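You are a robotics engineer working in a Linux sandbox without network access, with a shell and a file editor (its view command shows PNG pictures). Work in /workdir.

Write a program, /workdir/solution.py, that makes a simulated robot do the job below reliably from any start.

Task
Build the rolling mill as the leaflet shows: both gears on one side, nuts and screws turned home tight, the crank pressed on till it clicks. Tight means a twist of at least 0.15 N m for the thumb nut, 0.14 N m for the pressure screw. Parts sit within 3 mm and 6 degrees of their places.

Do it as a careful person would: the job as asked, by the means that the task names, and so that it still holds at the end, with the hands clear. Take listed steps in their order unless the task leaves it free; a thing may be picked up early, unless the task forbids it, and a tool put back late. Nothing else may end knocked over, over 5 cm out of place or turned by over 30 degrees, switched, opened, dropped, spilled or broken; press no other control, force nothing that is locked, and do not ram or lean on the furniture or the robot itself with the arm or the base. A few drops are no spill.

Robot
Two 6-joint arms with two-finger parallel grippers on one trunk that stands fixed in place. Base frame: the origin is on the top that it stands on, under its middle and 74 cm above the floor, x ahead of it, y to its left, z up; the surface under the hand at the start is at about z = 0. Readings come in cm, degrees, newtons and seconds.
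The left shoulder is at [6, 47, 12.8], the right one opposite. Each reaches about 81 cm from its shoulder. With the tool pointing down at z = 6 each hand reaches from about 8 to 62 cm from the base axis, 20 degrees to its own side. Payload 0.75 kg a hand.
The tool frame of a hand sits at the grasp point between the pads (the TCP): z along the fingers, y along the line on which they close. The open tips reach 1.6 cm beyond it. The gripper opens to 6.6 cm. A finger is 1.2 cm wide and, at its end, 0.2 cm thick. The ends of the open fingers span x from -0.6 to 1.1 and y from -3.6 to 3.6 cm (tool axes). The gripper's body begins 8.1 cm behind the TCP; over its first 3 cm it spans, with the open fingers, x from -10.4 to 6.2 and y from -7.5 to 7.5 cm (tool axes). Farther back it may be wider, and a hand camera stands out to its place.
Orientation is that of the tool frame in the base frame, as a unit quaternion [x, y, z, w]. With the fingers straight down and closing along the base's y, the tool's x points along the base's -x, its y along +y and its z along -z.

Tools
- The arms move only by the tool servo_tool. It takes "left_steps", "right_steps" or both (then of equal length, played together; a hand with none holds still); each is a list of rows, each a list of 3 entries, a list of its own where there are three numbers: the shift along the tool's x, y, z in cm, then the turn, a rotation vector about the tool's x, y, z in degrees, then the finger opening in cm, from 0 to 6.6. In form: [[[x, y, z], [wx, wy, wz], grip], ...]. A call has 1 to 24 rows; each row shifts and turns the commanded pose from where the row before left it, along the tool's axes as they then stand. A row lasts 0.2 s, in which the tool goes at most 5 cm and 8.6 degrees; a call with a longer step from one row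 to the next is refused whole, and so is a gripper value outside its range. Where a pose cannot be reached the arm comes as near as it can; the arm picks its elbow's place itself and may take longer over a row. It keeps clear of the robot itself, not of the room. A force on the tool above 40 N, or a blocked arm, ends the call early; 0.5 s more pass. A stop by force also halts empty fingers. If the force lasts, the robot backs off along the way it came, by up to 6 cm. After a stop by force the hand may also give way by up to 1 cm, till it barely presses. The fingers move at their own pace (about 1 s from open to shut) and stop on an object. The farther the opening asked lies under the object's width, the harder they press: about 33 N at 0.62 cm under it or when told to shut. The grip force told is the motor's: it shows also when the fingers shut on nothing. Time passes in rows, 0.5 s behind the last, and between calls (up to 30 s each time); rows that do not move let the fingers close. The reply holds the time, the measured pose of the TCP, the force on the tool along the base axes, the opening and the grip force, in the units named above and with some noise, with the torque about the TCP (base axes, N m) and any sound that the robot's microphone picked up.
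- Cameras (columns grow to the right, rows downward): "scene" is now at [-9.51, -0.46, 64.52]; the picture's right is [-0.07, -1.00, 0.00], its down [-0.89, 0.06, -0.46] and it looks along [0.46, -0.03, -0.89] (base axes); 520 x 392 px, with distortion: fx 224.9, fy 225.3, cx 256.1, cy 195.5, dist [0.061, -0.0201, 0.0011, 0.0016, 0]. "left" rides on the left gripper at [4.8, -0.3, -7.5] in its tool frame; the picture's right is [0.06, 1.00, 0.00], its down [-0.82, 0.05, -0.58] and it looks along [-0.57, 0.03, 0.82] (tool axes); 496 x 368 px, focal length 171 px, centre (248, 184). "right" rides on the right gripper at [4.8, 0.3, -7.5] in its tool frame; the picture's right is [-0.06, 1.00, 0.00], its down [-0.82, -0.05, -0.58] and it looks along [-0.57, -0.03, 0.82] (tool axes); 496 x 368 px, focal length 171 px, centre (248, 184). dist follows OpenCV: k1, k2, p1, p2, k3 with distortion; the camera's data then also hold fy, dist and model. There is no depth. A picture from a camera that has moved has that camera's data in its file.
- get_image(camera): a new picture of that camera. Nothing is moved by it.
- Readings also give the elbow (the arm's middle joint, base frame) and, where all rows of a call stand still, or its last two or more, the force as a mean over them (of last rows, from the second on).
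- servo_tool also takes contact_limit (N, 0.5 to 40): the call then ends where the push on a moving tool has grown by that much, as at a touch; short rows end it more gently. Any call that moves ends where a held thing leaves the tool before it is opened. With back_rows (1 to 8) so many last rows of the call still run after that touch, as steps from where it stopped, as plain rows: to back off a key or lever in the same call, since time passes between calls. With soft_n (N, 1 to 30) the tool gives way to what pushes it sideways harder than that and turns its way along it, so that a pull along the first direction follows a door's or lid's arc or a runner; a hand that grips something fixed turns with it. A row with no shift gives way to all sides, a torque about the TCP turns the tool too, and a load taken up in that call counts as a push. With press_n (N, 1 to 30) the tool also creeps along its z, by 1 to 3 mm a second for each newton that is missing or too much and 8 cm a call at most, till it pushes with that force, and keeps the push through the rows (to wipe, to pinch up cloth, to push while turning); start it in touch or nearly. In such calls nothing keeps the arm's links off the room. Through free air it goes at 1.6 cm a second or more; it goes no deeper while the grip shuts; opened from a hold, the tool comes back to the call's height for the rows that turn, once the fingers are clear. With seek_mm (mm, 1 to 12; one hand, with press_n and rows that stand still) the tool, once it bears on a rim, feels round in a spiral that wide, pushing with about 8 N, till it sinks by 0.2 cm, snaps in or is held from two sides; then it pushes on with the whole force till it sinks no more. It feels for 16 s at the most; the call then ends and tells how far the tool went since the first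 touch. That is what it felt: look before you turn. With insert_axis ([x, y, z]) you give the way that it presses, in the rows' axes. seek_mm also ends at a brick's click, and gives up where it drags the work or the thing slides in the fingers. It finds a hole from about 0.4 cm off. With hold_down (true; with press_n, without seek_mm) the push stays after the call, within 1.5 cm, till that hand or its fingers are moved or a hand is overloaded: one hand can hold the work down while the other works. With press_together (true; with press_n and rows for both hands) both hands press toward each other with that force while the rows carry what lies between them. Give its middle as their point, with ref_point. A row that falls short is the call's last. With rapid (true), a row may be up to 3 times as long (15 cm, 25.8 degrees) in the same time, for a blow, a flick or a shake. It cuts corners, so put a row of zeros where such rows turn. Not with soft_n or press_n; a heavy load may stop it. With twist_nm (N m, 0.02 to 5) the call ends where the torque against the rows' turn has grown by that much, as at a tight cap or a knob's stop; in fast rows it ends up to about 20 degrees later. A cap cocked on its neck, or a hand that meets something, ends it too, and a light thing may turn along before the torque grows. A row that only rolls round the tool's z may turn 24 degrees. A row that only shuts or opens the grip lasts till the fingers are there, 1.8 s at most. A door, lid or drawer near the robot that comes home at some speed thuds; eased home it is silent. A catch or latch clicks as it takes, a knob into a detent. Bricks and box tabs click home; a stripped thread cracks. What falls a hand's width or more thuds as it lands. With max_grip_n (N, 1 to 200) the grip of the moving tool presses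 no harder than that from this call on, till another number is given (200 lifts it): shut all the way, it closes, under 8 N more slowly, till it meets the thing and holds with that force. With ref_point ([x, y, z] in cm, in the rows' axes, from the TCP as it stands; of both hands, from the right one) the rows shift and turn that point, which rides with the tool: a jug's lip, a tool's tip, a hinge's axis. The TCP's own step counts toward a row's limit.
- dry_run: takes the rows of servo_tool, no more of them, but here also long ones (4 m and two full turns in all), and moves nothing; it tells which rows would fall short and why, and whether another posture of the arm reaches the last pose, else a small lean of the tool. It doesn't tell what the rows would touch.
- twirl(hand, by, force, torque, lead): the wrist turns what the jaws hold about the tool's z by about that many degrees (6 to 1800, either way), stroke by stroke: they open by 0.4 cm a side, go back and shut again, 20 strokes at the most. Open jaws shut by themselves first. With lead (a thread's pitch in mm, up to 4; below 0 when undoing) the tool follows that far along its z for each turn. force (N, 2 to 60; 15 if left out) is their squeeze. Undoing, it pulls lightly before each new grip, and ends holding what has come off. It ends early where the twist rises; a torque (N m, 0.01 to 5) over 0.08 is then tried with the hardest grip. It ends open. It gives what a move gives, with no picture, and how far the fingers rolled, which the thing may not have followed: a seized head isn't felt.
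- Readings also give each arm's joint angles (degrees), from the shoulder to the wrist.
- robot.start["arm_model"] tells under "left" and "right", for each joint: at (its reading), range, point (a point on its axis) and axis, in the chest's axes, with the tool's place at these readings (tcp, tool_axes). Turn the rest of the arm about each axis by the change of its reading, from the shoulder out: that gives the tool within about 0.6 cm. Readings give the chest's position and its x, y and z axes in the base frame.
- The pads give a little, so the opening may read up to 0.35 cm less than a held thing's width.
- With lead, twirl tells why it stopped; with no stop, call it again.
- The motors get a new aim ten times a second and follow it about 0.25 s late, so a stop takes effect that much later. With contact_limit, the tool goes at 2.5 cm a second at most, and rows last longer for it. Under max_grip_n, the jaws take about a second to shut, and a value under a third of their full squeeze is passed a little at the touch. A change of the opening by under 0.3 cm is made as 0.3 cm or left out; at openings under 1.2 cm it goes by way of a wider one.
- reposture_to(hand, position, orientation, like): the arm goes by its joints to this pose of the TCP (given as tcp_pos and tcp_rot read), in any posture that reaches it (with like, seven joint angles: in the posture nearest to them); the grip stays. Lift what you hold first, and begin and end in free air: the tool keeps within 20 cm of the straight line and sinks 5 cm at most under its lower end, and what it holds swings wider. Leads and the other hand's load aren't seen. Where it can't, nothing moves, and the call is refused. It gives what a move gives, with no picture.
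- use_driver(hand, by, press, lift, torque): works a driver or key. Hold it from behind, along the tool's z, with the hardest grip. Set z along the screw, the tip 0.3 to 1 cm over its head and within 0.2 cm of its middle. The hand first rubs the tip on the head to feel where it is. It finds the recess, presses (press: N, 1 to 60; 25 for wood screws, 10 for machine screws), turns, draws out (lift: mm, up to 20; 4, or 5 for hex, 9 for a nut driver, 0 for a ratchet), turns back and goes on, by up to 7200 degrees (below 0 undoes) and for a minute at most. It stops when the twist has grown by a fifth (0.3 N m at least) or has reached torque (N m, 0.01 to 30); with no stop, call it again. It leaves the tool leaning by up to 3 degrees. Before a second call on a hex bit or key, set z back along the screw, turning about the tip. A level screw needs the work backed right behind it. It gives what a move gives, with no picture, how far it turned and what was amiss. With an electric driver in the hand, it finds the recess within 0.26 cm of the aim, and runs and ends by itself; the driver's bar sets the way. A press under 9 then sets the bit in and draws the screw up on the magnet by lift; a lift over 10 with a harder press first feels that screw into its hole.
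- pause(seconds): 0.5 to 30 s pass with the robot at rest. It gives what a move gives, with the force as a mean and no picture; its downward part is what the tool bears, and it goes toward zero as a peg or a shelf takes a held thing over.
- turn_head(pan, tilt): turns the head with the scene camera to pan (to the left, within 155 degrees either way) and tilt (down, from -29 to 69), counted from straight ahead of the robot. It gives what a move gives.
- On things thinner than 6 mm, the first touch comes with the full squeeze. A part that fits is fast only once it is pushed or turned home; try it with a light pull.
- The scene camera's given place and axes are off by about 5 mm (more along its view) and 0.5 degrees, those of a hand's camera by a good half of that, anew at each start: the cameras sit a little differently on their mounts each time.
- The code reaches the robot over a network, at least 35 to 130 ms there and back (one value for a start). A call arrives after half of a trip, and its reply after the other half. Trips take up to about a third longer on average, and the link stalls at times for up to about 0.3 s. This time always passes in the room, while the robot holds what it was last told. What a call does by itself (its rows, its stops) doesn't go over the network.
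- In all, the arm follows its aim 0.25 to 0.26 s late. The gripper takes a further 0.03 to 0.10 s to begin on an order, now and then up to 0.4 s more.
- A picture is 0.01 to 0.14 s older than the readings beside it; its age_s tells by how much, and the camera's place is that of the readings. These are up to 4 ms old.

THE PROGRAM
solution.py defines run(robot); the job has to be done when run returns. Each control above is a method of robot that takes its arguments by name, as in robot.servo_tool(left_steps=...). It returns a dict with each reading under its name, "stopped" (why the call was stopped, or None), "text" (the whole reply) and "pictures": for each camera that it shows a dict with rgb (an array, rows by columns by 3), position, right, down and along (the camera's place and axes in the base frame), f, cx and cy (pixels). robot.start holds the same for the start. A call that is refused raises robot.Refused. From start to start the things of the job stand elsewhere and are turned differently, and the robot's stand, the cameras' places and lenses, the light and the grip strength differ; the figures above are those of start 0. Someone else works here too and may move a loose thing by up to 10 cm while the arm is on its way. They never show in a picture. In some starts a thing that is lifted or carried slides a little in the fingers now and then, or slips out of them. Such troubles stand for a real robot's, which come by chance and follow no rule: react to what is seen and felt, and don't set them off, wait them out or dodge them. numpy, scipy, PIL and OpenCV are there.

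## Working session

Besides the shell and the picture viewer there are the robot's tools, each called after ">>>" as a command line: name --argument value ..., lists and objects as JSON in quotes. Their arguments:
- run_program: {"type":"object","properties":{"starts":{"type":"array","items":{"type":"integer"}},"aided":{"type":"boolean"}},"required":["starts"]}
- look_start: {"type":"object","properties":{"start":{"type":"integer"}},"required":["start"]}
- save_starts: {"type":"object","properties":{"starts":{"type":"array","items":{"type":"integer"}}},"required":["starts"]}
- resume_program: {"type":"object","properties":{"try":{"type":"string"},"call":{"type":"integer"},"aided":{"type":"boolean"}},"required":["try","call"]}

Start 0 reads:
t: 0.0
left_tcp_pos: [39.51, 47.09, 20.31]
left_tcp_rot: [0.0, 1.0, 0.0, -0.008]
left_force: [-0.1, 0.0, -0.7]
left_moment: [-0.02, 0.01, -0.01]
left_opening: 6.6
left_grip_force: 0.1
left_joint angles: [-0.1, -3.8, 0.0, 99.3, 0.0, 85.4, -0.2]
left_elbow: [10.0, 47.0, 43.12]
right_tcp_pos: [26.01, -32.84, 36.59]
right_tcp_rot: [0.0, 1.0, -0.003, -0.005]
right_force: [-0.7, -0.6, 0.1]
right_moment: [0.0, -0.01, 0.06]
right_opening: 6.6
right_grip_force: 0.0
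right_joint angles: [35.3, -15.3, 0.0, 79.0, 0.0, 117.0, 35.3]
right_elbow: [4.19, -48.21, 43.3]
chest position: [0.01, -0.01, 12.81]
chest axes: [[1.0, 0.0, 0.0], [0.0, 1.0, 0.0], [0.0, 0.0, 1.0]]
head pan, tilt: [-4.0, 62.8]
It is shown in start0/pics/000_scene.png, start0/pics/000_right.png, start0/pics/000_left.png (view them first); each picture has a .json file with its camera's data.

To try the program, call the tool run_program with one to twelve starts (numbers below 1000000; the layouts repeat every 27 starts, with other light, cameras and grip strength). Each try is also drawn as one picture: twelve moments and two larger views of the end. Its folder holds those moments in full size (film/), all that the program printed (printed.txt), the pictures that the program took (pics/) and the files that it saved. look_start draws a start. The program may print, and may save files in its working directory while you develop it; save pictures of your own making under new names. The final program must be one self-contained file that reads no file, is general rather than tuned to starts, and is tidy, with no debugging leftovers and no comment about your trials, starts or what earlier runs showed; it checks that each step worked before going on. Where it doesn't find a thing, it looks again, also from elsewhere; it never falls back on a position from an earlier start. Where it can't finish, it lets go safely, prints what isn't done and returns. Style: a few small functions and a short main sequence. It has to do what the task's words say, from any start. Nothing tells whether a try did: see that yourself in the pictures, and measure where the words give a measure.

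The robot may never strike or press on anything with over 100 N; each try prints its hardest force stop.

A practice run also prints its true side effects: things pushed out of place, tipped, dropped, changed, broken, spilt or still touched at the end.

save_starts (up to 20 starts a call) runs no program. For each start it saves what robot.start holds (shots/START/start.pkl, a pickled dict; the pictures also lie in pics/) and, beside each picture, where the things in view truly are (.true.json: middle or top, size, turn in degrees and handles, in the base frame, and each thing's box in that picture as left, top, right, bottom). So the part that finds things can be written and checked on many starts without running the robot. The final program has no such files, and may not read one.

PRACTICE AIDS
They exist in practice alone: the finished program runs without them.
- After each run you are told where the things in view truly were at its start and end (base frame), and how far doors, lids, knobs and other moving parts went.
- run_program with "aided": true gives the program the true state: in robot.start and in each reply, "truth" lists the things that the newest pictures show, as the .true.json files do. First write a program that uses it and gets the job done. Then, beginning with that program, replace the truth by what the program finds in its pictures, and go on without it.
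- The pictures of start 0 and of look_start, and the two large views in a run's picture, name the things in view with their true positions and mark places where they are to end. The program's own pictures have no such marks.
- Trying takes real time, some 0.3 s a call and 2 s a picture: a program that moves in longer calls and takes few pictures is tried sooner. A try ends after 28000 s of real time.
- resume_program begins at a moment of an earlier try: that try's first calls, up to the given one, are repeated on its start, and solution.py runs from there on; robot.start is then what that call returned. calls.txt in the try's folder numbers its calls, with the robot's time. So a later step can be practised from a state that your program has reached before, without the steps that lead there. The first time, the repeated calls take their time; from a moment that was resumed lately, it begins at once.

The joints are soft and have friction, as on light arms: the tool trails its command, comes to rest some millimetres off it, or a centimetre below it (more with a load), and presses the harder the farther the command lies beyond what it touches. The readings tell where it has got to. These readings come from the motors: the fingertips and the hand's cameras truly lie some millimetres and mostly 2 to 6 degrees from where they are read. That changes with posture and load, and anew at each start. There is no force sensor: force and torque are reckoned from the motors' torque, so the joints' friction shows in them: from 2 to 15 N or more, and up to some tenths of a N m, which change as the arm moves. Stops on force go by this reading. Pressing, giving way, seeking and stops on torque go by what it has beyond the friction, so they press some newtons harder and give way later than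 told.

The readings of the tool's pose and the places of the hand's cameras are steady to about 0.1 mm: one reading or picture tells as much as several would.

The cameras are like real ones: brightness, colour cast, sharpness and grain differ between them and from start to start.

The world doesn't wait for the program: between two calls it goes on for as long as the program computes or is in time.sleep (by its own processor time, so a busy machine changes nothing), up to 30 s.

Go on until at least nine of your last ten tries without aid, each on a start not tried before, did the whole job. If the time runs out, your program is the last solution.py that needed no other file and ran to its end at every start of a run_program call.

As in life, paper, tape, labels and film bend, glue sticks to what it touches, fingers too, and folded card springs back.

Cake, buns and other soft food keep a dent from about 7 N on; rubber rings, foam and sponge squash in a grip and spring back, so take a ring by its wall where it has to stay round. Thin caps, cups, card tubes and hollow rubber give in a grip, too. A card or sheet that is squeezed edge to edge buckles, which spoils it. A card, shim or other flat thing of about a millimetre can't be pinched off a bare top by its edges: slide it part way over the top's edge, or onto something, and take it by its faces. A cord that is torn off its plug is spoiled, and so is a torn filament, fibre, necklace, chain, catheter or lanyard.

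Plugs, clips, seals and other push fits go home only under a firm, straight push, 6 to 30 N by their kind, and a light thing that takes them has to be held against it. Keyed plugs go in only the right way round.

```bash
cd /workdir; ls -laR . | head -60; nproc; free -g; python3 -V; pip list 2>/dev/null
```

```text
.:
total 16
drwxr-xr-x  4 agent agent 4096 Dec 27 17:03 .
drwxr-xr-x 22 root  root  4096 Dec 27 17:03 ..
drwxr-xr-x  2 agent agent 4096 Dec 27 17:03 pics
drwxr-xr-x  3 agent agent 4096 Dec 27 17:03 start0

./pics:
total 8
drwxr-xr-x 2 agent agent 4096 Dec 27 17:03 .
drwxr-xr-x 4 agent agent 4096 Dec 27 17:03 ..

./start0:
total 12
drwxr-xr-x 3 agent agent 4096 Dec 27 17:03 .
drwxr-xr-x 4 agent agent 4096 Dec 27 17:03 ..
drwxr-xr-x 2 agent agent 4096 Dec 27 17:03 pics

./start0/pics:
total 816
drwxr-xr-x 2 agent agent   4096 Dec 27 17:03 .
drwxr-xr-x 3 agent agent   4096 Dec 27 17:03 ..
-rw-r--r-- 1 agent agent    192 Jan  1  1970 000_left.json
-rw-r--r-- 1 agent agent 222279 Jan  1  1970 000_left.png
-rw-r--r-- 1 agent agent    197 Jan  1  1970 000_right.json
-rw-r--r-- 1 agent agent 266637 Jan  1  1970 000_right.png
-rw-r--r-- 1 agent agent    272 Jan  1  1970 000_scene.json
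-rw-r--r-- 1 agent agent 318042 Jan  1  1970 000_scene.png
2
               total        used        free      shared  buff/cache   available
Mem:               3           0           3           0           0           3
Swap:              0           0           0
Python 3.13.15
```

View /workdir/start0/pics/000_scene.png

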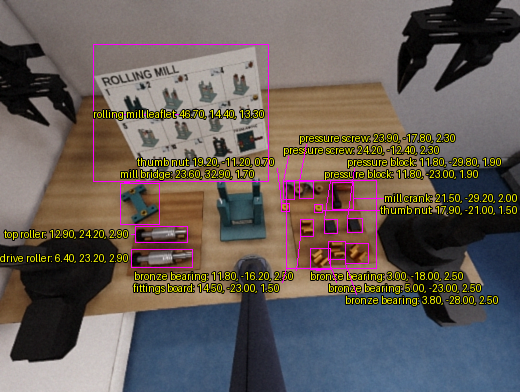

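View /workdir/start0/pics/000_right.png

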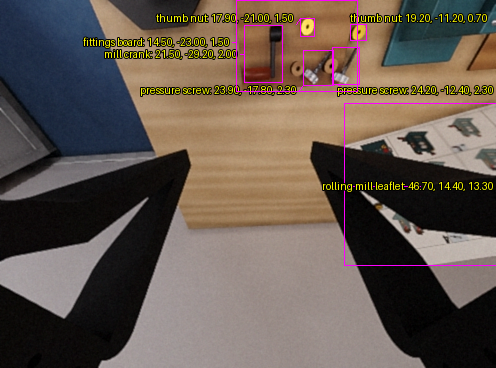

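View /workdir/start0/pics/000_left.png

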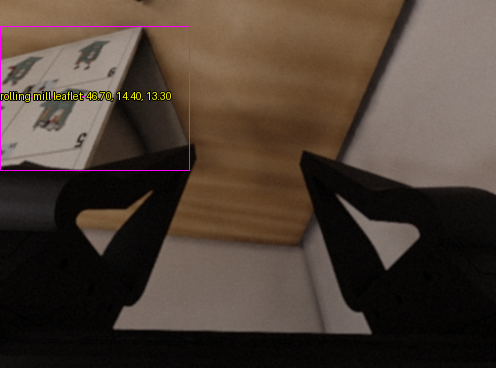

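>>> save_starts --starts '[0,1,2,3,4,5,6,7,8,9,10,11,12,13,14,15,16,17,18,19]'

```text
shots/0: start.pkl, pics/000_scene.true.json, pics/000_right.true.json, pics/000_left.true.json
shots/1: start.pkl, pics/000_scene.true.json, pics/000_right.true.json, pics/000_left.true.json
shots/2: start.pkl, pics/000_scene.true.json, pics/000_right.true.json, pics/000_left.true.json
shots/3: start.pkl, pics/000_scene.true.json, pics/000_right.true.json, pics/000_left.true.json
shots/4: start.pkl, pics/000_scene.true.json, pics/000_right.true.json, pics/000_left.true.json
shots/5: start.pkl, pics/000_scene.true.json, pics/000_right.true.json, pics/000_left.true.json
shots/6: start.pkl, pics/000_scene.true.json, pics/000_right.true.json, pics/000_left.true.json
shots/7: start.pkl, pics/000_scene.true.json, pics/000_right.true.json, pics/000_left.true.json
shots/8: start.pkl, pics/000_scene.true.json, pics/000_right.true.json, pics/000_left.true.json
shots/9: start.pkl, pics/000_scene.true.json, pics/000_right.true.json, pics/000_left.true.json
shots/10: start.pkl, pics/000_scene.true.json, pics/000_right.true.json, pics/000_left.true.json
shots/11: start.pkl, pics/000_scene.true.json, pics/000_right.true.json, pics/000_left.true.json
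shots/12: start.pkl, pics/000_scene.true.json, pics/000_right.true.json, pics/000_left.true.json
shots/13: start.pkl, pics/000_scene.true.json, pics/000_right.true.json, pics/000_left.true.json
shots/14: start.pkl, pics/000_scene.true.json, pics/000_right.true.json, pics/000_left.true.json
shots/15: start.pkl, pics/000_scene.true.json, pics/000_right.true.json, pics/000_left.true.json
shots/16: start.pkl, pics/000_scene.true.json, pics/000_right.true.json, pics/000_left.true.json
shots/17: start.pkl, pics/000_scene.true.json, pics/000_right.true.json, pics/000_left.true.json
shots/18: start.pkl, pics/000_scene.true.json, pics/000_right.true.json, pics/000_left.true.json
shots/19: start.pkl, pics/000_scene.true.json, pics/000_right.true.json, pics/000_left.true.json
```

```bash
cd /workdir; cat start0/pics/*.json; python3 -c "
import numpy, scipy, cv2, PIL; print(numpy.__version__, scipy.__version__, cv2.__version__, PIL.__version__)"; python3 -c "import matplotlib; print(matplotlib.__version__)"; which gcc g++ cc
```

```text
{"position": [34.88, 46.83, 27.95], "right": [-0.0597, 0.9982, 0.0], "down": [0.8248, 0.0493, 0.5633], "along": [0.5623, 0.0337, -0.8263], "f": 171.1, "cx": 248.0, "cy": 184.0, "age_s": 0.039}{"position": [21.32, -32.59, 44.18], "right": [0.0595, 0.9982, -0.0089], "down": [0.8221, -0.044, 0.5678], "along": [0.5663, -0.0411, -0.8232], "f": 171.1, "cx": 248.0, "cy": 184.0, "age_s": 0.039}{"position": [-9.51, -0.46, 64.52], "right": [-0.0698, -0.9976, 0.0], "down": [-0.887, 0.0621, -0.4576], "along": [0.4565, -0.0319, -0.8892], "f": 224.9, "cx": 256.1, "cy": 195.5, "fy": 225.3, "dist": [0.061, -0.0201, 0.0011, 0.0016, 0], "model": "radial", "age_s": 0.023}2.3.5 1.16.1 4.12.0 12.3.0Traceback (most recent call last):
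  File "<string>", line 1, in <module>
    import matplotlib; print(matplotlib.__version__)
    ^^^^^^^^^^^^^^^^^
ModuleNotFoundError: No module named 'matplotlib'
which: no gcc in (/usr/local/sbin:/usr/local/bin:/usr/sbin:/usr/bin:/sbin:/bin)
which: no g++ in (/usr/local/sbin:/usr/local/bin:/usr/sbin:/usr/bin:/sbin:/bin)
which: no cc in (/usr/local/sbin:/usr/local/bin:/usr/sbin:/usr/bin:/sbin:/bin)
```

```bash
cd /workdir; ls -R shots/0; cat shots/0/pics/000_scene.true.json; echo; python3 -c "
import pickle
s=pickle.load(open('shots/0/start.pkl','rb'))
for k,v in s.items():
    if k=='pictures':
        for c,p in v.items():
            print(c,{a:(b if a!='rgb' else b.shape) for a,b in p.items()})
    else: print(k,':',v)
"
```

```text
shots/0:
pics
start.pkl

shots/0/pics:
000_left.json
000_left.png
000_left.true.json
000_right.json
000_right.png
000_right.true.json
000_scene.json
000_scene.png
000_scene.true.json
{"time_s": 0.0, "things": [{"name": "bronze bearing", "centre": [3.0, -18.0, 2.5], "size": [2.7, 3.8, 3.4], "yaw": 123.0, "tilt": 0, "foot_top_z": [0.8, 4.2], "box": [310, 248, 330, 269]}, {"name": "bronze bearing", "centre": [5.0, -23.0, 2.5], "size": [2.7, 3.8, 3.4], "yaw": -90.0, "tilt": 0, "foot_top_z": [0.8, 4.2], "box": [328, 241, 345, 259]}, {"name": "bronze bearing", "centre": [3.8, -28.0, 2.5], "size": [2.7, 3.8, 3.4], "yaw": 127.0, "tilt": 0, "foot_top_z": [0.8, 4.2], "box": [345, 243, 368, 263]}, {"name": "bronze bearing", "centre": [11.8, -16.2, 2.5], "size": [2.7, 3.8, 3.4], "yaw": -90.0, "tilt": 0, "foot_top_z": [0.8, 4.2], "box": [300, 219, 313, 236]}, {"name": "pressure block", "centre": [11.8, -23.0, 1.9], "size": [2.7, 3.8, 2.2], "yaw": -90.0, "tilt": 0, "foot_top_z": [0.8, 3.0], "box": [324, 219, 337, 233]}, {"name": "pressure block", "centre":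 [11.8, -29.8, 1.9], "size": [2.7, 3.8, 2.2], "yaw": -90.0, "tilt": 0, "foot_top_z": [0.8, 3.0], "box": [347, 218, 362, 232]}, {"name": "drive roller", "centre": [6.4, 23.2, 2.9], "size": [3.4, 3.4, 14.9], "yaw": -76.0, "tilt": 90, "foot_top_z": [1.2, 4.6], "box": [131, 249, 192, 267]}, {"name": "top roller", "centre": [12.9, 24.2, 2.9], "size": [3.4, 3.4, 13.0], "yaw": -77.0, "tilt": 90, "foot_top_z": [1.2, 4.6], "box": [135, 226, 187, 242]}, {"name": "mill bridge", "centre": [23.6, 32.9, 1.7], "size": [11.0, 7.2, 1.8], "yaw": -148.0, "tilt": 0, "foot_top_z": [0.8, 2.6], "box": [120, 183, 159, 224]}, {"name": "thumb nut", "centre": [19.2, -11.2, 0.7], "size": [2.2, 2.2, 1.4], "yaw": 139.0, "tilt": 0, "foot_top_z": [0.0, 1.4], "box": [281, 203, 289, 211]}, {"name": "pressure screw", "centre": [24.2, -12.4, 2.3], "size": [3.0, 3.0, 6.0], "yaw": 168.0, "tilt": 90, "foot_top_z": [0.8, 3.8], "box": [283, 181, 294, 199]}, {"name": "thumb nut", "centre": [17.9, -21.0, 1.5], "size": [2.2, 2.2, 1.4], "yaw": 90.0, "tilt": 0, "foot_top_z": [0.8, 2.2], "box": [314, 204, 322, 212]}, {"name": "pressure screw", "centre": [23.9, -17.8, 2.3], "size": [3.0, 3.0, 6.0], "yaw": 145.0, "tilt": 90, "foot_top_z": [0.8, 3.8], "box": [299, 181, 313, 198]}, {"name": "mill crank", "centre": [21.5, -29.2, 2.0], "size": [8.4, 2.4, 7.3], "yaw": 0.0, "tilt": 90, "foot_top_z": [0.8, 3.2], "box": [332, 182, 353, 209]}, {"name": "rolling mill leaflet", "centre": [46.7, 14.4, 13.3], "size": [42.0, 19.3, 26.5], "yaw": -76.0, "tilt": 0, "foot_top_z": [0.0, 26.5], "box": [93, 44, 268, 181]}, {"name": "fittings board", "centre": [14.5, -23.0, 1.5], "size": [21.0, 26.0, 3.0], "yaw": -90.0, "tilt": 0, "foot_top_z": [0.0, 3.0], "box": [286, 180, 376, 268]}]}
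stopped : None
text : t: 0.0
left_tcp_pos: [39.51, 47.09, 20.31]
left_tcp_rot: [0.0, 1.0, 0.0, -0.008]
left_force: [-0.1, 0.0, -0.7]
left_moment: [-0.02, 0.01, -0.01]
left_opening: 6.6
left_grip_force: 0.1
left_joint angles: [-0.1, -3.8, 0.0, 99.3, 0.0, 85.4, -0.2]
left_elbow: [10.0, 47.0, 43.12]
right_tcp_pos: [26.01, -32.84, 36.59]
right_tcp_rot: [0.0, 1.0, -0.003, -0.005]
right_force: [-0.7, -0.6, 0.1]
right_moment: [0.0, -0.01, 0.06]
right_opening: 6.6
right_grip_force: 0.0
right_joint angles: [35.3, -15.3, 0.0, 79.0, 0.0, 117.0, 35.3]
right_elbow: [4.19, -48.21, 43.3]
chest position: [0.01, -0.01, 12.81]
chest axes: [[1.0, 0.0, 0.0], [0.0, 1.0, 0.0], [0.0, 0.0, 1.0]]
head pan, tilt: [-4.0, 62.8]
t : 0.0
left_tcp_pos : [39.51, 47.09, 20.31]
left_tcp_rot : [0.0, 1.0, 0.0, -0.008]
left_force : [-0.1, 0.0, -0.7]
left_moment : [-0.02, 0.01, -0.01]
left_opening : 6.6
left_grip_force : 0.1
left_joint angles : [-0.1, -3.8, 0.0, 99.3, 0.0, 85.4, -0.2]
left_elbow : [10.0, 47.0, 43.12]
right_tcp_pos : [26.01, -32.84, 36.59]
right_tcp_rot : [0.0, 1.0, -0.003, -0.005]
right_force : [-0.7, -0.6, 0.1]
right_moment : [0.0, -0.01, 0.06]
right_opening : 6.6
right_grip_force : 0.0
right_joint angles : [35.3, -15.3, 0.0, 79.0, 0.0, 117.0, 35.3]
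right_elbow : [4.19, -48.21, 43.3]
chest position : [0.01, -0.01, 12.81]
chest axes : [[1.0, 0.0, 0.0], [0.0, 1.0, 0.0], [0.0, 0.0, 1.0]]
head pan, tilt : [-4.0, 62.8]
scene {'position': array([-9.51, -0.46, 64.52]), 'right': array([-0.0698, -0.9976,  0.    ]), 'down': array([-0.887 ,  0.0621, -0.4576]), 'along': array([ 0.4565, -0.0319, -0.8892]), 'f': 224.9, 'cx': 256.1, 'cy': 195.5, 'fy': 225.3, 'dist': array([ 0.061 , -0.0201,  0.0011,  0.0016,  0.    ]), 'model': 'radial', 'age_s': 0.023, 'rgb': (392, 520, 3)}
right {'position': array([ 21.32, -32.59,  44.18]), 'right': array([ 0.0595,  0.9982, -0.0089]), 'down': array([ 0.8221, -0.044 ,  0.5678]), 'along': array([ 0.5663, -0.0411, -0.8232]), 'f': 171.1, 'cx': 248.0, 'cy': 184.0, 'age_s': 0.039, 'rgb': (368, 496, 3)}
left {'position': array([34.88, 46.83, 27.95]), 'right': array([-0.0597,  0.9982,  0.    ]), 'down': array([0.8248, 0.0493, 0.5633]), 'along': array([ 0.5623,  0.0337, -0.8263]), 'f': 171.1, 'cx': 248.0, 'cy': 184.0, 'age_s': 0.039, 'rgb': (368, 496, 3)}
arm_model : {'left': {'at': [-0.12, -3.8, 0.0, 99.27, 0.01, 85.43, -0.17], 'range': [[-175.0, 175.0], [-104.0, 70.0], [0.0, 0.0], [2.0, 178.0], [-175.0, 175.0], [-105.0, 126.0], [-175.0, 175.0]], 'point': [[6.0, 47.0, -4.8], [6.0, 47.0, 0.0], [6.0, 47.0, 0.0], [9.95, 47.01, 30.33], [29.86, 47.05, 28.42], [39.82, 47.07, 27.47], [39.65, 47.07, 17.0]], 'axis': [[0.0, 0.0, -1.0], [-0.0021, 1.0, 0.0], [0.0, 0.0, 0.0], [-0.0021, 1.0, 0.0], [-0.9954, -0.0021, 0.0954], [-0.0021, 1.0, -0.0002], [0.0158, 0.0003, 0.9999]], 'slides': [False, False, False, False, False, False, False], 'tcp': [39.51, 47.07, 7.5], 'tool_axes': [[-0.9999, 0.0, 0.015], [0.0, 1.0, -0.0003], [-0.015, -0.0003, -0.9999]]}, 'right': {'at': [35.33, -15.27, 0.0, 79.04, 0.01, 116.98, 35.26], 'range':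 [[-175.0, 175.0], [-104.0, 70.0], [0.0, 0.0], [2.0, 178.0], [-175.0, 175.0], [-105.0, 126.0], [-175.0, 175.0]], 'point': [[6.0, -47.0, -4.8], [6.0, -47.0, 0.0], [6.0, -47.0, 0.0], [4.24, -48.25, 30.51], [18.87, -37.87, 39.35], [26.19, -32.69, 43.77], [26.08, -32.76, 33.3]], 'axis': [[0.0, 0.0, 1.0], [-0.5783, 0.8158, 0.0], [0.0, 0.0, 0.0], [-0.5783, 0.8158, 0.0], [0.7318, 0.5187, 0.442], [-0.5783, 0.8158, 0.0001], [-0.0107, -0.0074, -0.9999]], 'slides': [False, False, False, False, False, False, False], 'tcp': [25.99, -32.83, 23.8], 'tool_axes': [[-1.0, -0.0004, 0.0099], [-0.0005, 1.0, -0.0074], [-0.0099, -0.0074, -0.9999]]}}
```

```bash
cd /workdir; mkdir -p v; cat > mont.py <<'E'
import sys, cv2, numpy as np
def mont(files, out, cols=2, scale=1.0, crop=None):
    ims=[]
    for f in files:
        im=cv2.imread(f) if isinstance(f,str) else f
        if crop: im=im[crop[1]:crop[3],crop[0]:crop[2]]
        im=cv2.resize(im,None,fx=scale,fy=scale,interpolation=cv2.INTER_CUBIC)
        if isinstance(f,str): cv2.putText(im,f[-28:],(3,12),0,0.4,(0,255,255),1)
        ims.append(im)
    H=max(i.shape[0] for i in ims); W=max(i.shape[1] for i in ims)
    rows=(len(ims)+cols-1)//cols
    M=np.zeros((rows*H,cols*W,3),np.uint8)
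    for k,i in enumerate(ims):
        M[(k//cols)*H:(k//cols)*H+i.shape[0],(k%cols)*W:(k%cols)*W+i.shape[1]]=i
    cv2.imwrite(out,M)
if __name__=='__main__':
    mont(sys.argv[4:],sys.argv[1],int(sys.argv[2]),float(sys.argv[3]))
E
python3 -c "
from mont import mont
mont(['shots/0/pics/000_scene.png'],'v/a.png',1,4.5,(80,30,400,290))
mont(['shots/%d/pics/000_scene.png'%i for i in range(1,10)],'v/b.png',3,1.2)
"
```

```text
(no output)
```

View /workdir/v/a.png

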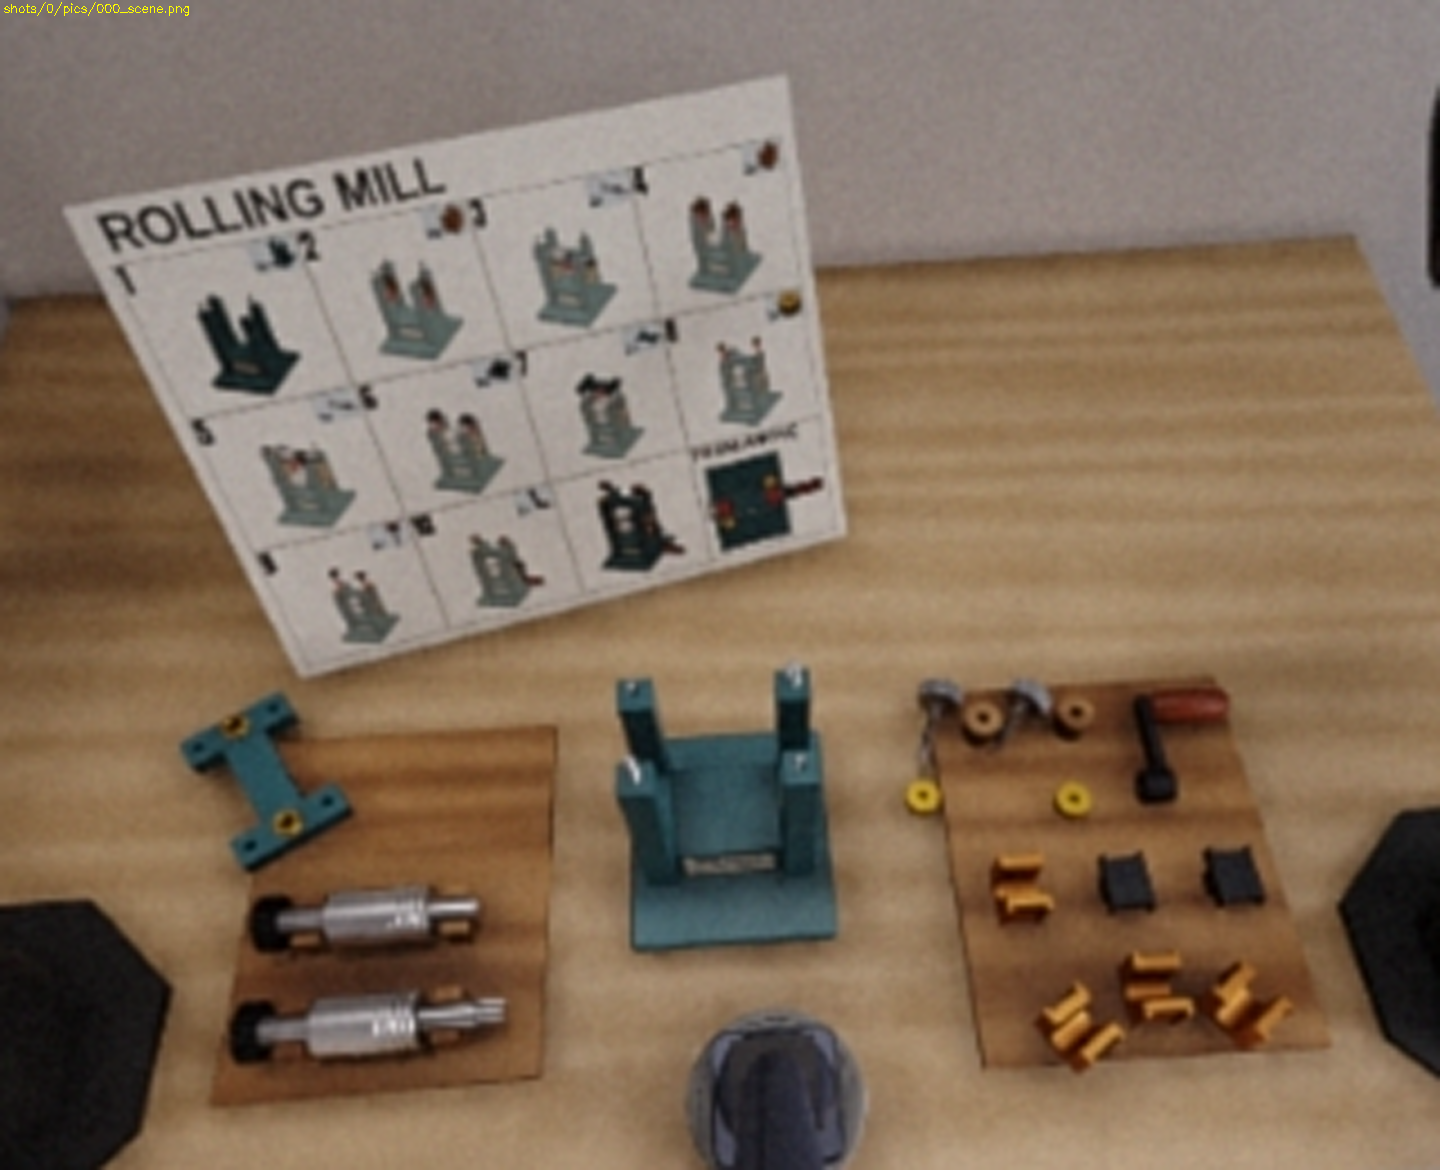

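View /workdir/v/b.png

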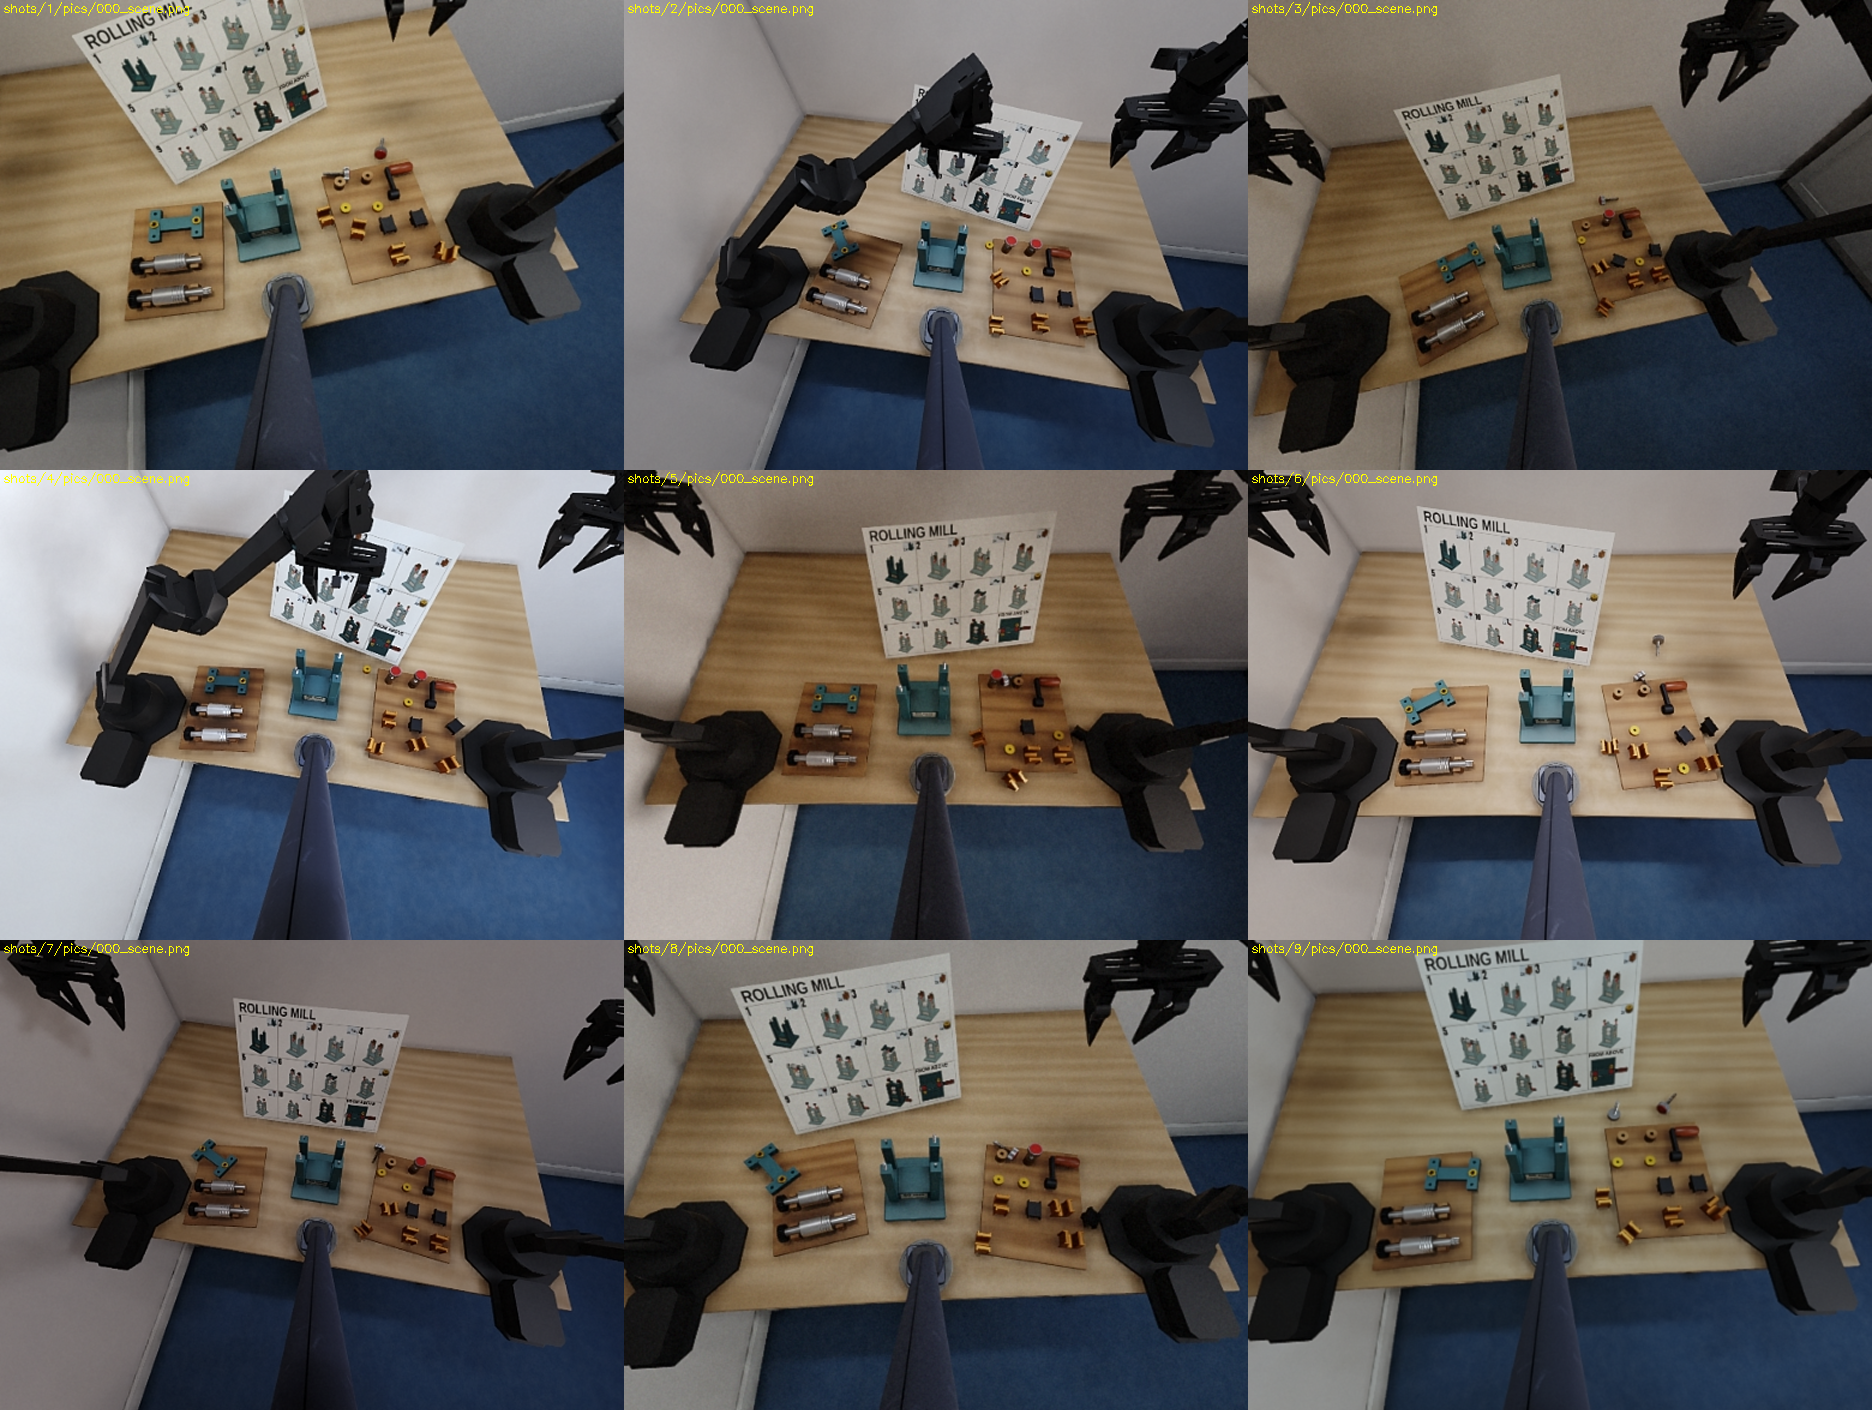

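>>> save_starts --starts '[20,21,22,23,24,25,26,27,28,29,30,31,32,33,34,35,36,37,38,39]'

```text
shots/20: start.pkl, pics/000_scene.true.json, pics/000_right.true.json, pics/000_left.true.json
shots/21: start.pkl, pics/000_scene.true.json, pics/000_right.true.json, pics/000_left.true.json
shots/22: start.pkl, pics/000_scene.true.json, pics/000_right.true.json, pics/000_left.true.json
shots/23: start.pkl, pics/000_scene.true.json, pics/000_right.true.json, pics/000_left.true.json
shots/24: start.pkl, pics/000_scene.true.json, pics/000_right.true.json, pics/000_left.true.json
shots/25: start.pkl, pics/000_scene.true.json, pics/000_right.true.json, pics/000_left.true.json
shots/26: start.pkl, pics/000_scene.true.json, pics/000_right.true.json, pics/000_left.true.json
shots/27: start.pkl, pics/000_scene.true.json, pics/000_right.true.json, pics/000_left.true.json
shots/28: start.pkl, pics/000_scene.true.json, pics/000_right.true.json, pics/000_left.true.json
shots/29: start.pkl, pics/000_scene.true.json, pics/000_right.true.json, pics/000_left.true.json
shots/30: start.pkl, pics/000_scene.true.json, pics/000_right.true.json, pics/000_left.true.json
shots/31: start.pkl, pics/000_scene.true.json, pics/000_right.true.json, pics/000_left.true.json
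shots/32: start.pkl, pics/000_scene.true.json, pics/000_right.true.json, pics/000_left.true.json
shots/33: start.pkl, pics/000_scene.true.json, pics/000_right.true.json, pics/000_left.true.json
shots/34: start.pkl, pics/000_scene.true.json, pics/000_right.true.json, pics/000_left.true.json
shots/35: start.pkl, pics/000_scene.true.json, pics/000_right.true.json, pics/000_left.true.json
shots/36: start.pkl, pics/000_scene.true.json, pics/000_right.true.json, pics/000_left.true.json
shots/37: start.pkl, pics/000_scene.true.json, pics/000_right.true.json, pics/000_left.true.json
shots/38: start.pkl, pics/000_scene.true.json, pics/000_right.true.json, pics/000_left.true.json
shots/39: start.pkl, pics/000_scene.true.json, pics/000_right.true.json, pics/000_left.true.json
```

>>> look_start --start 1

```text
t: 0.0
left_tcp_pos: [39.57, 46.94, 24.14]
left_tcp_rot: [-0.001, 1.0, 0.0, -0.006]
left_force: [-0.2, 0.4, -0.1]
left_moment: [-0.06, 0.0, -0.03]
left_opening: 6.6
left_grip_force: 0.1
left_joint angles: [0.1, -4.0, 0.0, 92.2, 0.0, 92.6, 0.2]
left_elbow: [9.79, 46.99, 43.12]
right_tcp_pos: [37.95, -31.34, 24.62]
right_tcp_rot: [-0.002, 1.0, -0.004, -0.006]
right_force: [-0.2, -0.3, -0.1]
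right_moment: [-0.01, 0.03, 0.02]
right_opening: 6.6
right_grip_force: 0.0
right_joint angles: [26.2, -0.1, 0.0, 86.7, -0.1, 94.2, 25.9]
right_elbow: [11.3, -44.39, 42.78]
chest position: [-0.0, 0.02, 12.8]
chest axes: [[1.0, 0.0, 0.0], [0.0, 1.0, 0.0], [0.0, 0.0, 1.0]]
head pan, tilt: [-12.3, 68.7]
pictures: runs/003_start1/pics/000_scene.png, runs/003_start1/pics/000_right.png, runs/003_start1/pics/000_left.png
```

```bash
cd /workdir; python3 -c "
import json,pickle
for i in list(range(0,12))+[27,28]:
    t=json.load(open('shots/%d/pics/000_scene.true.json'%i))
    s=pickle.load(open('shots/%d/start.pkl'%i,'rb'))
    print(i,s['left_tcp_pos'],s['right_tcp_pos'],s['pictures']['scene']['position'],s['head pan, tilt'],s['arm_model']['left']['point'][1],s['arm_model']['right']['point'][1],s['chest position'])
    d={}
    for o in t['things']:
        d.setdefault(o['name'],[]).append('%s y%d t%d'%(o['centre'],o['yaw'],o['tilt']))
    for k,v in d.items(): print('    ',k,'; '.join(v))
"
```

```text
0 [39.51, 47.09, 20.31] [26.01, -32.84, 36.59] [-9.51 -0.46 64.52] [-4.0, 62.8] [6.0, 47.0, 0.0] [6.0, -47.0, 0.0] [0.01, -0.01, 12.81]
     bronze bearing [3.0, -18.0, 2.5] y123 t0; [5.0, -23.0, 2.5] y-90 t0; [3.8, -28.0, 2.5] y127 t0; [11.8, -16.2, 2.5] y-90 t0
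     pressure block [11.8, -23.0, 1.9] y-90 t0; [11.8, -29.8, 1.9] y-90 t0
     drive roller [6.4, 23.2, 2.9] y-76 t90
     top roller [12.9, 24.2, 2.9] y-77 t90
     mill bridge [23.6, 32.9, 1.7] y-148 t0
     thumb nut [19.2, -11.2, 0.7] y139 t0; [17.9, -21.0, 1.5] y90 t0
     pressure screw [24.2, -12.4, 2.3] y168 t90; [23.9, -17.8, 2.3] y145 t90
     mill crank [21.5, -29.2, 2.0] y0 t90
     rolling mill leaflet [46.7, 14.4, 13.3] y-76 t0
     fittings board [14.5, -23.0, 1.5] y-90 t0
1 [39.57, 46.94, 24.14] [37.95, -31.34, 24.62] [-10.41  -1.23  63.9 ] [-12.3, 68.7] [6.0, 47.0, 0.0] [6.0, -47.0, 0.0] [-0.0, 0.02, 12.8]
     bronze bearing [11.3, -17.2, 2.5] y66 t0; [4.2, -23.7, 2.5] y-89 t0; [2.6, -33.0, 2.5] y-32 t0; [16.0, -11.2, 1.7] y96 t0
     pressure block [11.0, -23.6, 1.9] y-89 t0; [11.1, -30.4, 1.9] y-89 t0
     drive roller [5.9, 21.8, 2.9] y-62 t90
     top roller [12.5, 22.0, 2.9] y-67 t90
     mill bridge [21.3, 20.4, 1.7] y-96 t0
     thumb nut [17.0, -16.0, 1.5] y91 t0; [15.8, -23.0, 1.5] y45 t0
     pressure screw [31.1, -28.7, 1.0] y15 t77; [25.5, -16.0, 2.3] y79 t90
     mill crank [20.8, -29.7, 2.0] y1 t90
     fittings board [13.7, -23.6, 1.5] y-89 t0
     rolling mill leaflet [48.0, 4.0, 13.3] y-70 t0
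2 [28.84, 0.98, 23.95] [28.69, -30.37, 31.7] [-9.31  0.88 64.76] [7.6, 60.8] [6.0, 47.0, 0.0] [6.0, -47.0, 0.0] [0.01, -0.01, 12.81]
     bronze bearing [2.9, -12.8, 2.5] y92 t0; [5.0, -23.0, 2.5] y-90 t0; [5.7, -32.9, 2.5] y96 t0; [14.5, -13.7, 2.5] y-52 t0
     pressure block [11.8, -23.0, 1.9] y-90 t0; [11.8, -29.8, 1.9] y-90 t0
     drive roller [3.0, 25.7, 2.9] y-84 t90
     top roller [9.6, 25.7, 2.9] y-85 t90
     mill bridge [20.4, 31.4, 1.7] y37 t0
     thumb nut [24.8, -11.2, 0.7] y67 t0; [17.9, -21.0, 1.5] y90 t0
     pressure screw [24.0, -15.8, 3.8] y90 t0; [24.0, -22.2, 3.8] y90 t0
     mill crank [21.5, -29.2, 2.0] y0 t90
     mill frame [17.5, 2.0, 8.9] y-90 t0
     rolling mill leaflet [45.5, -4.7, 13.3] y-104 t0
3 [39.55, 46.96, 20.34] [27.03, -36.25, 37.02] [-9.54 -1.34 64.61] [-11.7, 62.1] [6.0, 47.0, 0.0] [6.0, -47.0, 0.0] [-0.01, -0.01, 12.79]
     bronze bearing [0.2, -16.1, 2.3] y-136 t18; [5.2, -25.6, 2.5] y-87 t0; [5.5, -32.4, 2.5] y-87 t0; [10.3, -17.8, 2.5] y15 t0
     pressure block [11.3, -23.4, 1.9] y-35 t0; [12.3, -34.3, 1.9] y-102 t0
     drive roller [2.7, 20.5, 2.9] y39 t90
     top roller [8.6, 23.2, 2.9] y24 t90
     mill bridge [20.1, 19.0, 1.7] y111 t0
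     thumb nut [19.5, -15.1, 1.5] y-172 t0; [10.0, -29.0, 1.5] y50 t0
     pressure screw [32.0, -27.4, 1.5] y-94 t90; [24.1, -23.9, 3.8] y93 t0
     mill crank [22.0, -31.1, 2.0] y3 t90
     fittings board [14.7, -25.2, 1.5] y-87 t0
     roller board [10.7, 23.1, 1.6] y-73 t0
4 [28.88, 1.01, 24.35] [41.0, -43.0, 26.66] [-10.34   0.81  63.89] [8.1, 68.8] [6.0, 47.0, 0.0] [6.0, -47.0, 0.0] [0.02, -0.01, 12.8]
     bronze bearing [4.2, -14.5, 2.5] y-13 t0; [6.3, -24.7, 2.5] y-161 t0; [2.5, -31.6, 2.5] y32 t0; [11.8, -17.8, 2.5] y-93 t0
     pressure block [11.5, -24.6, 1.9] y-93 t0; [12.5, -34.1, 1.9] y-135 t0
     drive roller [1.3, 24.9, 2.9] y-50 t90
     top roller [7.7, 26.5, 2.9] y-55 t90
     mill bridge [16.7, 26.7, 1.7] y-84 t0
     thumb nut [26.6, -11.6, 0.7] y-8 t0; [17.6, -22.9, 1.5] y87 t0
     pressure screw [24.0, -17.9, 3.8] y87 t0; [23.7, -24.3, 3.8] y87 t0
     mill crank [20.9, -31.3, 2.0] y-3 t90
     rolling mill leaflet [44.6, -3.0, 13.3] y-107 t0
     mill frame [17.5, 2.0, 8.9] y-90 t0
5 [39.69, 46.95, 27.33] [37.96, -39.55, 27.87] [-9.900e+00  6.000e-02  6.418e+01] [0.5, 66.0] [6.0, 47.0, 0.0] [6.0, -47.0, 0.0] [0.01, -0.01, 12.8]
     bronze bearing [-0.4, -18.4, 2.1] y-140 t24; [5.0, -23.0, 2.5] y-90 t0; [5.0, -29.8, 2.5] y-90 t0; [8.9, -11.0, 2.1] y-77 t25
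     pressure block [11.8, -23.0, 1.9] y-90 t0; [10.6, -35.3, 1.3] y-130 t41
     drive roller [3.8, 24.7, 2.9] y-57 t90
     top roller [10.3, 25.5, 2.9] y-62 t90
     mill bridge [19.3, 24.6, 1.7] y-91 t0
     thumb nut [6.4, -18.2, 1.5] y49 t0; [9.9, -30.1, 1.5] y91 t0
     pressure screw [24.0, -15.8, 3.8] y90 t0; [25.5, -20.8, 2.3] y-160 t90
     mill crank [21.5, -29.3, 2.0] y0 t90
     rolling mill leaflet [44.7, -6.5, 13.3] y-82 t0
     fittings board [14.5, -23.0, 1.5] y-90 t0
6 [39.6, 47.08, 27.52] [29.47, -34.29, 27.99] [-9.87e+00  4.00e-02  6.42e+01] [0.4, 65.7] [6.0, 47.0, 0.0] [6.0, -47.0, 0.0] [0.0, 0.01, 12.79]
     bronze bearing [7.8, -18.5, 2.5] y-174 t0; [2.0, -23.0, 2.5] y92 t0; [5.4, -33.1, 2.5] y-171 t0; [8.9, -12.2, 2.2] y-179 t16
     pressure block [11.7, -29.4, 1.9] y-59 t0; [14.0, -35.4, 1.6] y136 t26
     drive roller [4.3, 25.6, 2.9] y-68 t90
     top roller [10.8, 26.9, 2.9] y-69 t90
     mill bridge [20.1, 31.4, 1.7] y-57 t0
     thumb nut [12.9, -18.4, 1.5] y158 t0; [4.3, -27.9, 1.5] y-176 t0
     pressure screw [25.9, -22.6, 1.4] y-77 t86; [36.9, -27.3, 1.5] y169 t90
     mill crank [21.6, -29.0, 2.0] y7 t90
     fittings board [13.9, -23.6, 1.5] y-83 t0
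     rolling mill leaflet [44.7, 10.1, 13.3] y-101 t0
7 [30.03, 46.98, 32.26] [30.05, -41.5, 32.66] [-9.97  0.98 64.18] [9.2, 65.9] [6.0, 47.0, 0.0] [6.0, -47.0, 0.0] [-0.0, -0.01, 12.8]
     bronze bearing [4.2, -11.3, 2.3] y45 t21; [4.7, -22.7, 2.5] y-97 t0; [3.8, -29.5, 2.5] y-97 t0; [10.7, -17.6, 2.5] y-171 t0
     pressure block [11.4, -23.6, 1.9] y-97 t0; [10.6, -30.3, 1.9] y-97 t0
     drive roller [3.2, 25.5, 2.9] y-64 t90
     top roller [9.6, 27.2, 2.9] y-66 t90
     mill bridge [18.1, 32.3, 1.7] y62 t0
     thumb nut [21.1, -15.5, 1.5] y-71 t0; [17.7, -22.3, 1.5] y83 t0
     pressure screw [27.3, -14.1, 1.0] y81 t77; [23.6, -24.3, 3.8] y83 t0
     mill crank [20.3, -31.0, 2.0] y-7 t90
     fittings board [14.1, -23.9, 1.5] y-97 t0
     roller board [11.6, 26.7, 1.6] y-84 t0
8 [39.69, 46.96, 29.31] [29.26, -29.9, 29.83] [-9.7  -0.26 64.35] [-2.4, 64.3] [6.0, 47.0, 0.0] [6.0, -47.0, 0.0] [0.01, -0.01, 12.8]
     bronze bearing [4.2, -11.4, 2.5] y-101 t0; [10.9, -28.4, 2.5] y-2 t0; [4.3, -28.8, 2.5] y-7 t0; [12.1, -16.2, 2.5] y-100 t0
     pressure block [10.8, -22.9, 1.9] y-100 t0; [8.8, -34.3, 1.6] y51 t21
     drive roller [9.2, 21.5, 2.9] y-65 t90
     top roller [15.4, 23.7, 2.9] y-66 t90
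     mill bridge [23.2, 33.7, 1.7] y-137 t0
     thumb nut [18.2, -16.6, 1.5] y80 t0; [17.2, -22.0, 1.5] y80 t0
     pressure screw [25.8, -19.0, 2.3] y40 t90; [23.0, -24.3, 3.8] y80 t0
     mill crank [19.2, -30.8, 2.0] y-10 t90
     fittings board [13.5, -23.4, 1.5] y-100 t0
     rolling mill leaflet [47.1, 12.2, 13.3] y-76 t0
9 [39.64, 47.06, 27.27] [29.95, -35.36, 27.78] [-10.16  -0.3   63.98] [-2.9, 67.8] [6.0, 47.0, 0.0] [6.0, -47.0, 0.0] [-0.01, 0.0, 12.8]
     bronze bearing [1.8, -15.4, 2.5] y42 t0; [4.7, -24.6, 2.5] y-89 t0; [6.1, -33.2, 2.5] y127 t0; [9.6, -11.2, 1.7] y91 t0
     pressure block [11.5, -24.4, 1.9] y-89 t0; [11.7, -31.2, 1.9] y-89 t0
     drive roller [1.6, 25.5, 2.9] y11 t90
     top roller [8.0, 26.8, 2.9] y-2 t90
     mill bridge [16.6, 20.7, 1.7] y-93 t0
     thumb nut [17.5, -15.2, 1.5] y162 t0; [17.5, -22.3, 1.5] y91 t0
     pressure screw [32.7, -29.2, 1.5] y-43 t90; [30.5, -16.1, 3.0] y28 t180
     mill crank [21.3, -30.5, 2.0] y1 t90
     fittings board [14.2, -24.4, 1.5] y-89 t0
     rolling mill leaflet [45.6, 0.5, 13.3] y-84 t0
10 [30.01, 47.08, 31.56] [27.18, -41.08, 31.95] [-10.3    0.47  63.88] [4.7, 68.8] [6.0, 47.0, 0.0] [6.0, -47.0, 0.0] [0.0, 0.0, 12.8]
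     bronze bearing [0.7, -14.9, 2.5] y-136 t0; [5.1, -23.2, 2.5] y-148 t0; [3.5, -31.1, 2.5] y-92 t0; [9.1, -10.6, 1.3] y98 t90
     pressure block [10.5, -24.5, 1.9] y-92 t0; [11.6, -30.2, 1.9] y30 t0
     drive roller [3.9, 25.4, 2.9] y-54 t90
     top roller [10.3, 26.6, 2.9] y-59 t90
     mill bridge [19.3, 26.2, 1.7] y-88 t0
     thumb nut [13.0, -19.8, 1.5] y-105 t0; [16.7, -22.7, 1.5] y88 t0
     pressure screw [23.0, -17.7, 3.8] y88 t0; [37.5, -27.6, 1.5] y-88 t90
     mill crank [20.0, -31.1, 2.0] y-2 t90
     fittings board [13.2, -24.6, 1.5] y-92 t0
     roller board [12.3, 25.9, 1.6] y-88 t0
11 [39.56, 47.1, 24.08] [39.61, -38.08, 24.7] [-10.33   0.74  63.89] [7.4, 68.8] [6.0, 47.0, 0.0] [6.0, -47.0, 0.0] [0.01, -0.0, 12.8]
     bronze bearing [2.7, -12.0, 2.4] y38 t20; [5.0, -23.4, 2.5] y-93 t0; [4.8, -32.8, 2.5] y-105 t0; [10.2, -14.6, 2.5] y-112 t0
     pressure block [11.8, -23.9, 1.9] y-93 t0; [12.3, -33.1, 1.9] y101 t0
     drive roller [1.9, 22.8, 2.9] y-22 t90
     top roller [8.4, 23.8, 2.9] y-34 t90
     mill bridge [18.1, 19.2, 1.7] y97 t0
     thumb nut [18.0, -11.0, 0.7] y89 t0; [17.1, -23.1, 1.5] y-72 t0
     pressure screw [24.4, -17.4, 3.8] y87 t0; [24.0, -23.8, 3.8] y87 t0
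     mill crank [21.1, -30.7, 2.0] y-3 t90
     fittings board [14.4, -24.0, 1.5] y-93 t0
     rolling mill leaflet [46.9, 9.7, 13.3] y-105 t0
27 [28.8, 1.73, 24.38] [28.34, -30.82, 33.89] [-10.34   0.79  63.89] [8.0, 68.8] [6.0, 47.0, 0.0] [6.0, -47.0, 0.0] [0.0, 0.0, 12.78]
     bronze bearing [3.0, -18.0, 2.5] y123 t0; [5.0, -23.0, 2.5] y-90 t0; [3.8, -28.0, 2.5] y127 t0; [11.8, -16.2, 2.5] y-90 t0
     pressure block [11.8, -23.0, 1.9] y-90 t0; [11.8, -29.8, 1.9] y-90 t0
     drive roller [6.4, 23.2, 2.9] y-76 t90
     top roller [12.9, 24.2, 2.9] y-77 t90
     mill bridge [23.6, 32.9, 1.7] y-148 t0
     thumb nut [19.2, -11.2, 0.7] y139 t0; [17.9, -21.0, 1.5] y90 t0
     pressure screw [24.2, -12.4, 2.3] y168 t90; [23.9, -17.8, 2.3] y145 t90
     mill crank [21.5, -29.2, 2.0] y0 t90
     mill frame [17.5, 2.0, 8.9] y-90 t0
     rolling mill leaflet [46.7, 14.4, 13.3] y-76 t0
28 [28.76, 2.16, 24.41] [31.47, -27.49, 24.69] [-10.42  -1.23  63.89] [-12.5, 68.8] [6.0, 47.0, 0.0] [6.0, -47.0, 0.0] [-0.02, -0.01, 12.78]
     bronze bearing [11.3, -17.2, 2.5] y66 t0; [4.2, -23.7, 2.5] y-89 t0; [2.6, -33.0, 2.5] y-32 t0; [16.0, -11.2, 1.7] y96 t0
     pressure block [11.0, -23.6, 1.9] y-89 t0; [11.1, -30.4, 1.9] y-89 t0
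     drive roller [5.9, 21.8, 2.9] y-62 t90
     top roller [12.5, 22.0, 2.9] y-67 t90
     mill bridge [21.3, 20.4, 1.7] y-96 t0
     thumb nut [17.0, -16.0, 1.5] y91 t0; [15.8, -23.0, 1.5] y45 t0
     pressure screw [31.1, -28.7, 1.0] y15 t77; [25.5, -16.0, 2.3] y79 t90
     mill crank [20.8, -29.7, 2.0] y1 t90
     mill frame [17.5, 2.0, 8.9] y-90 t0
     rolling mill leaflet [48.0, 4.0, 13.3] y-70 t0
```

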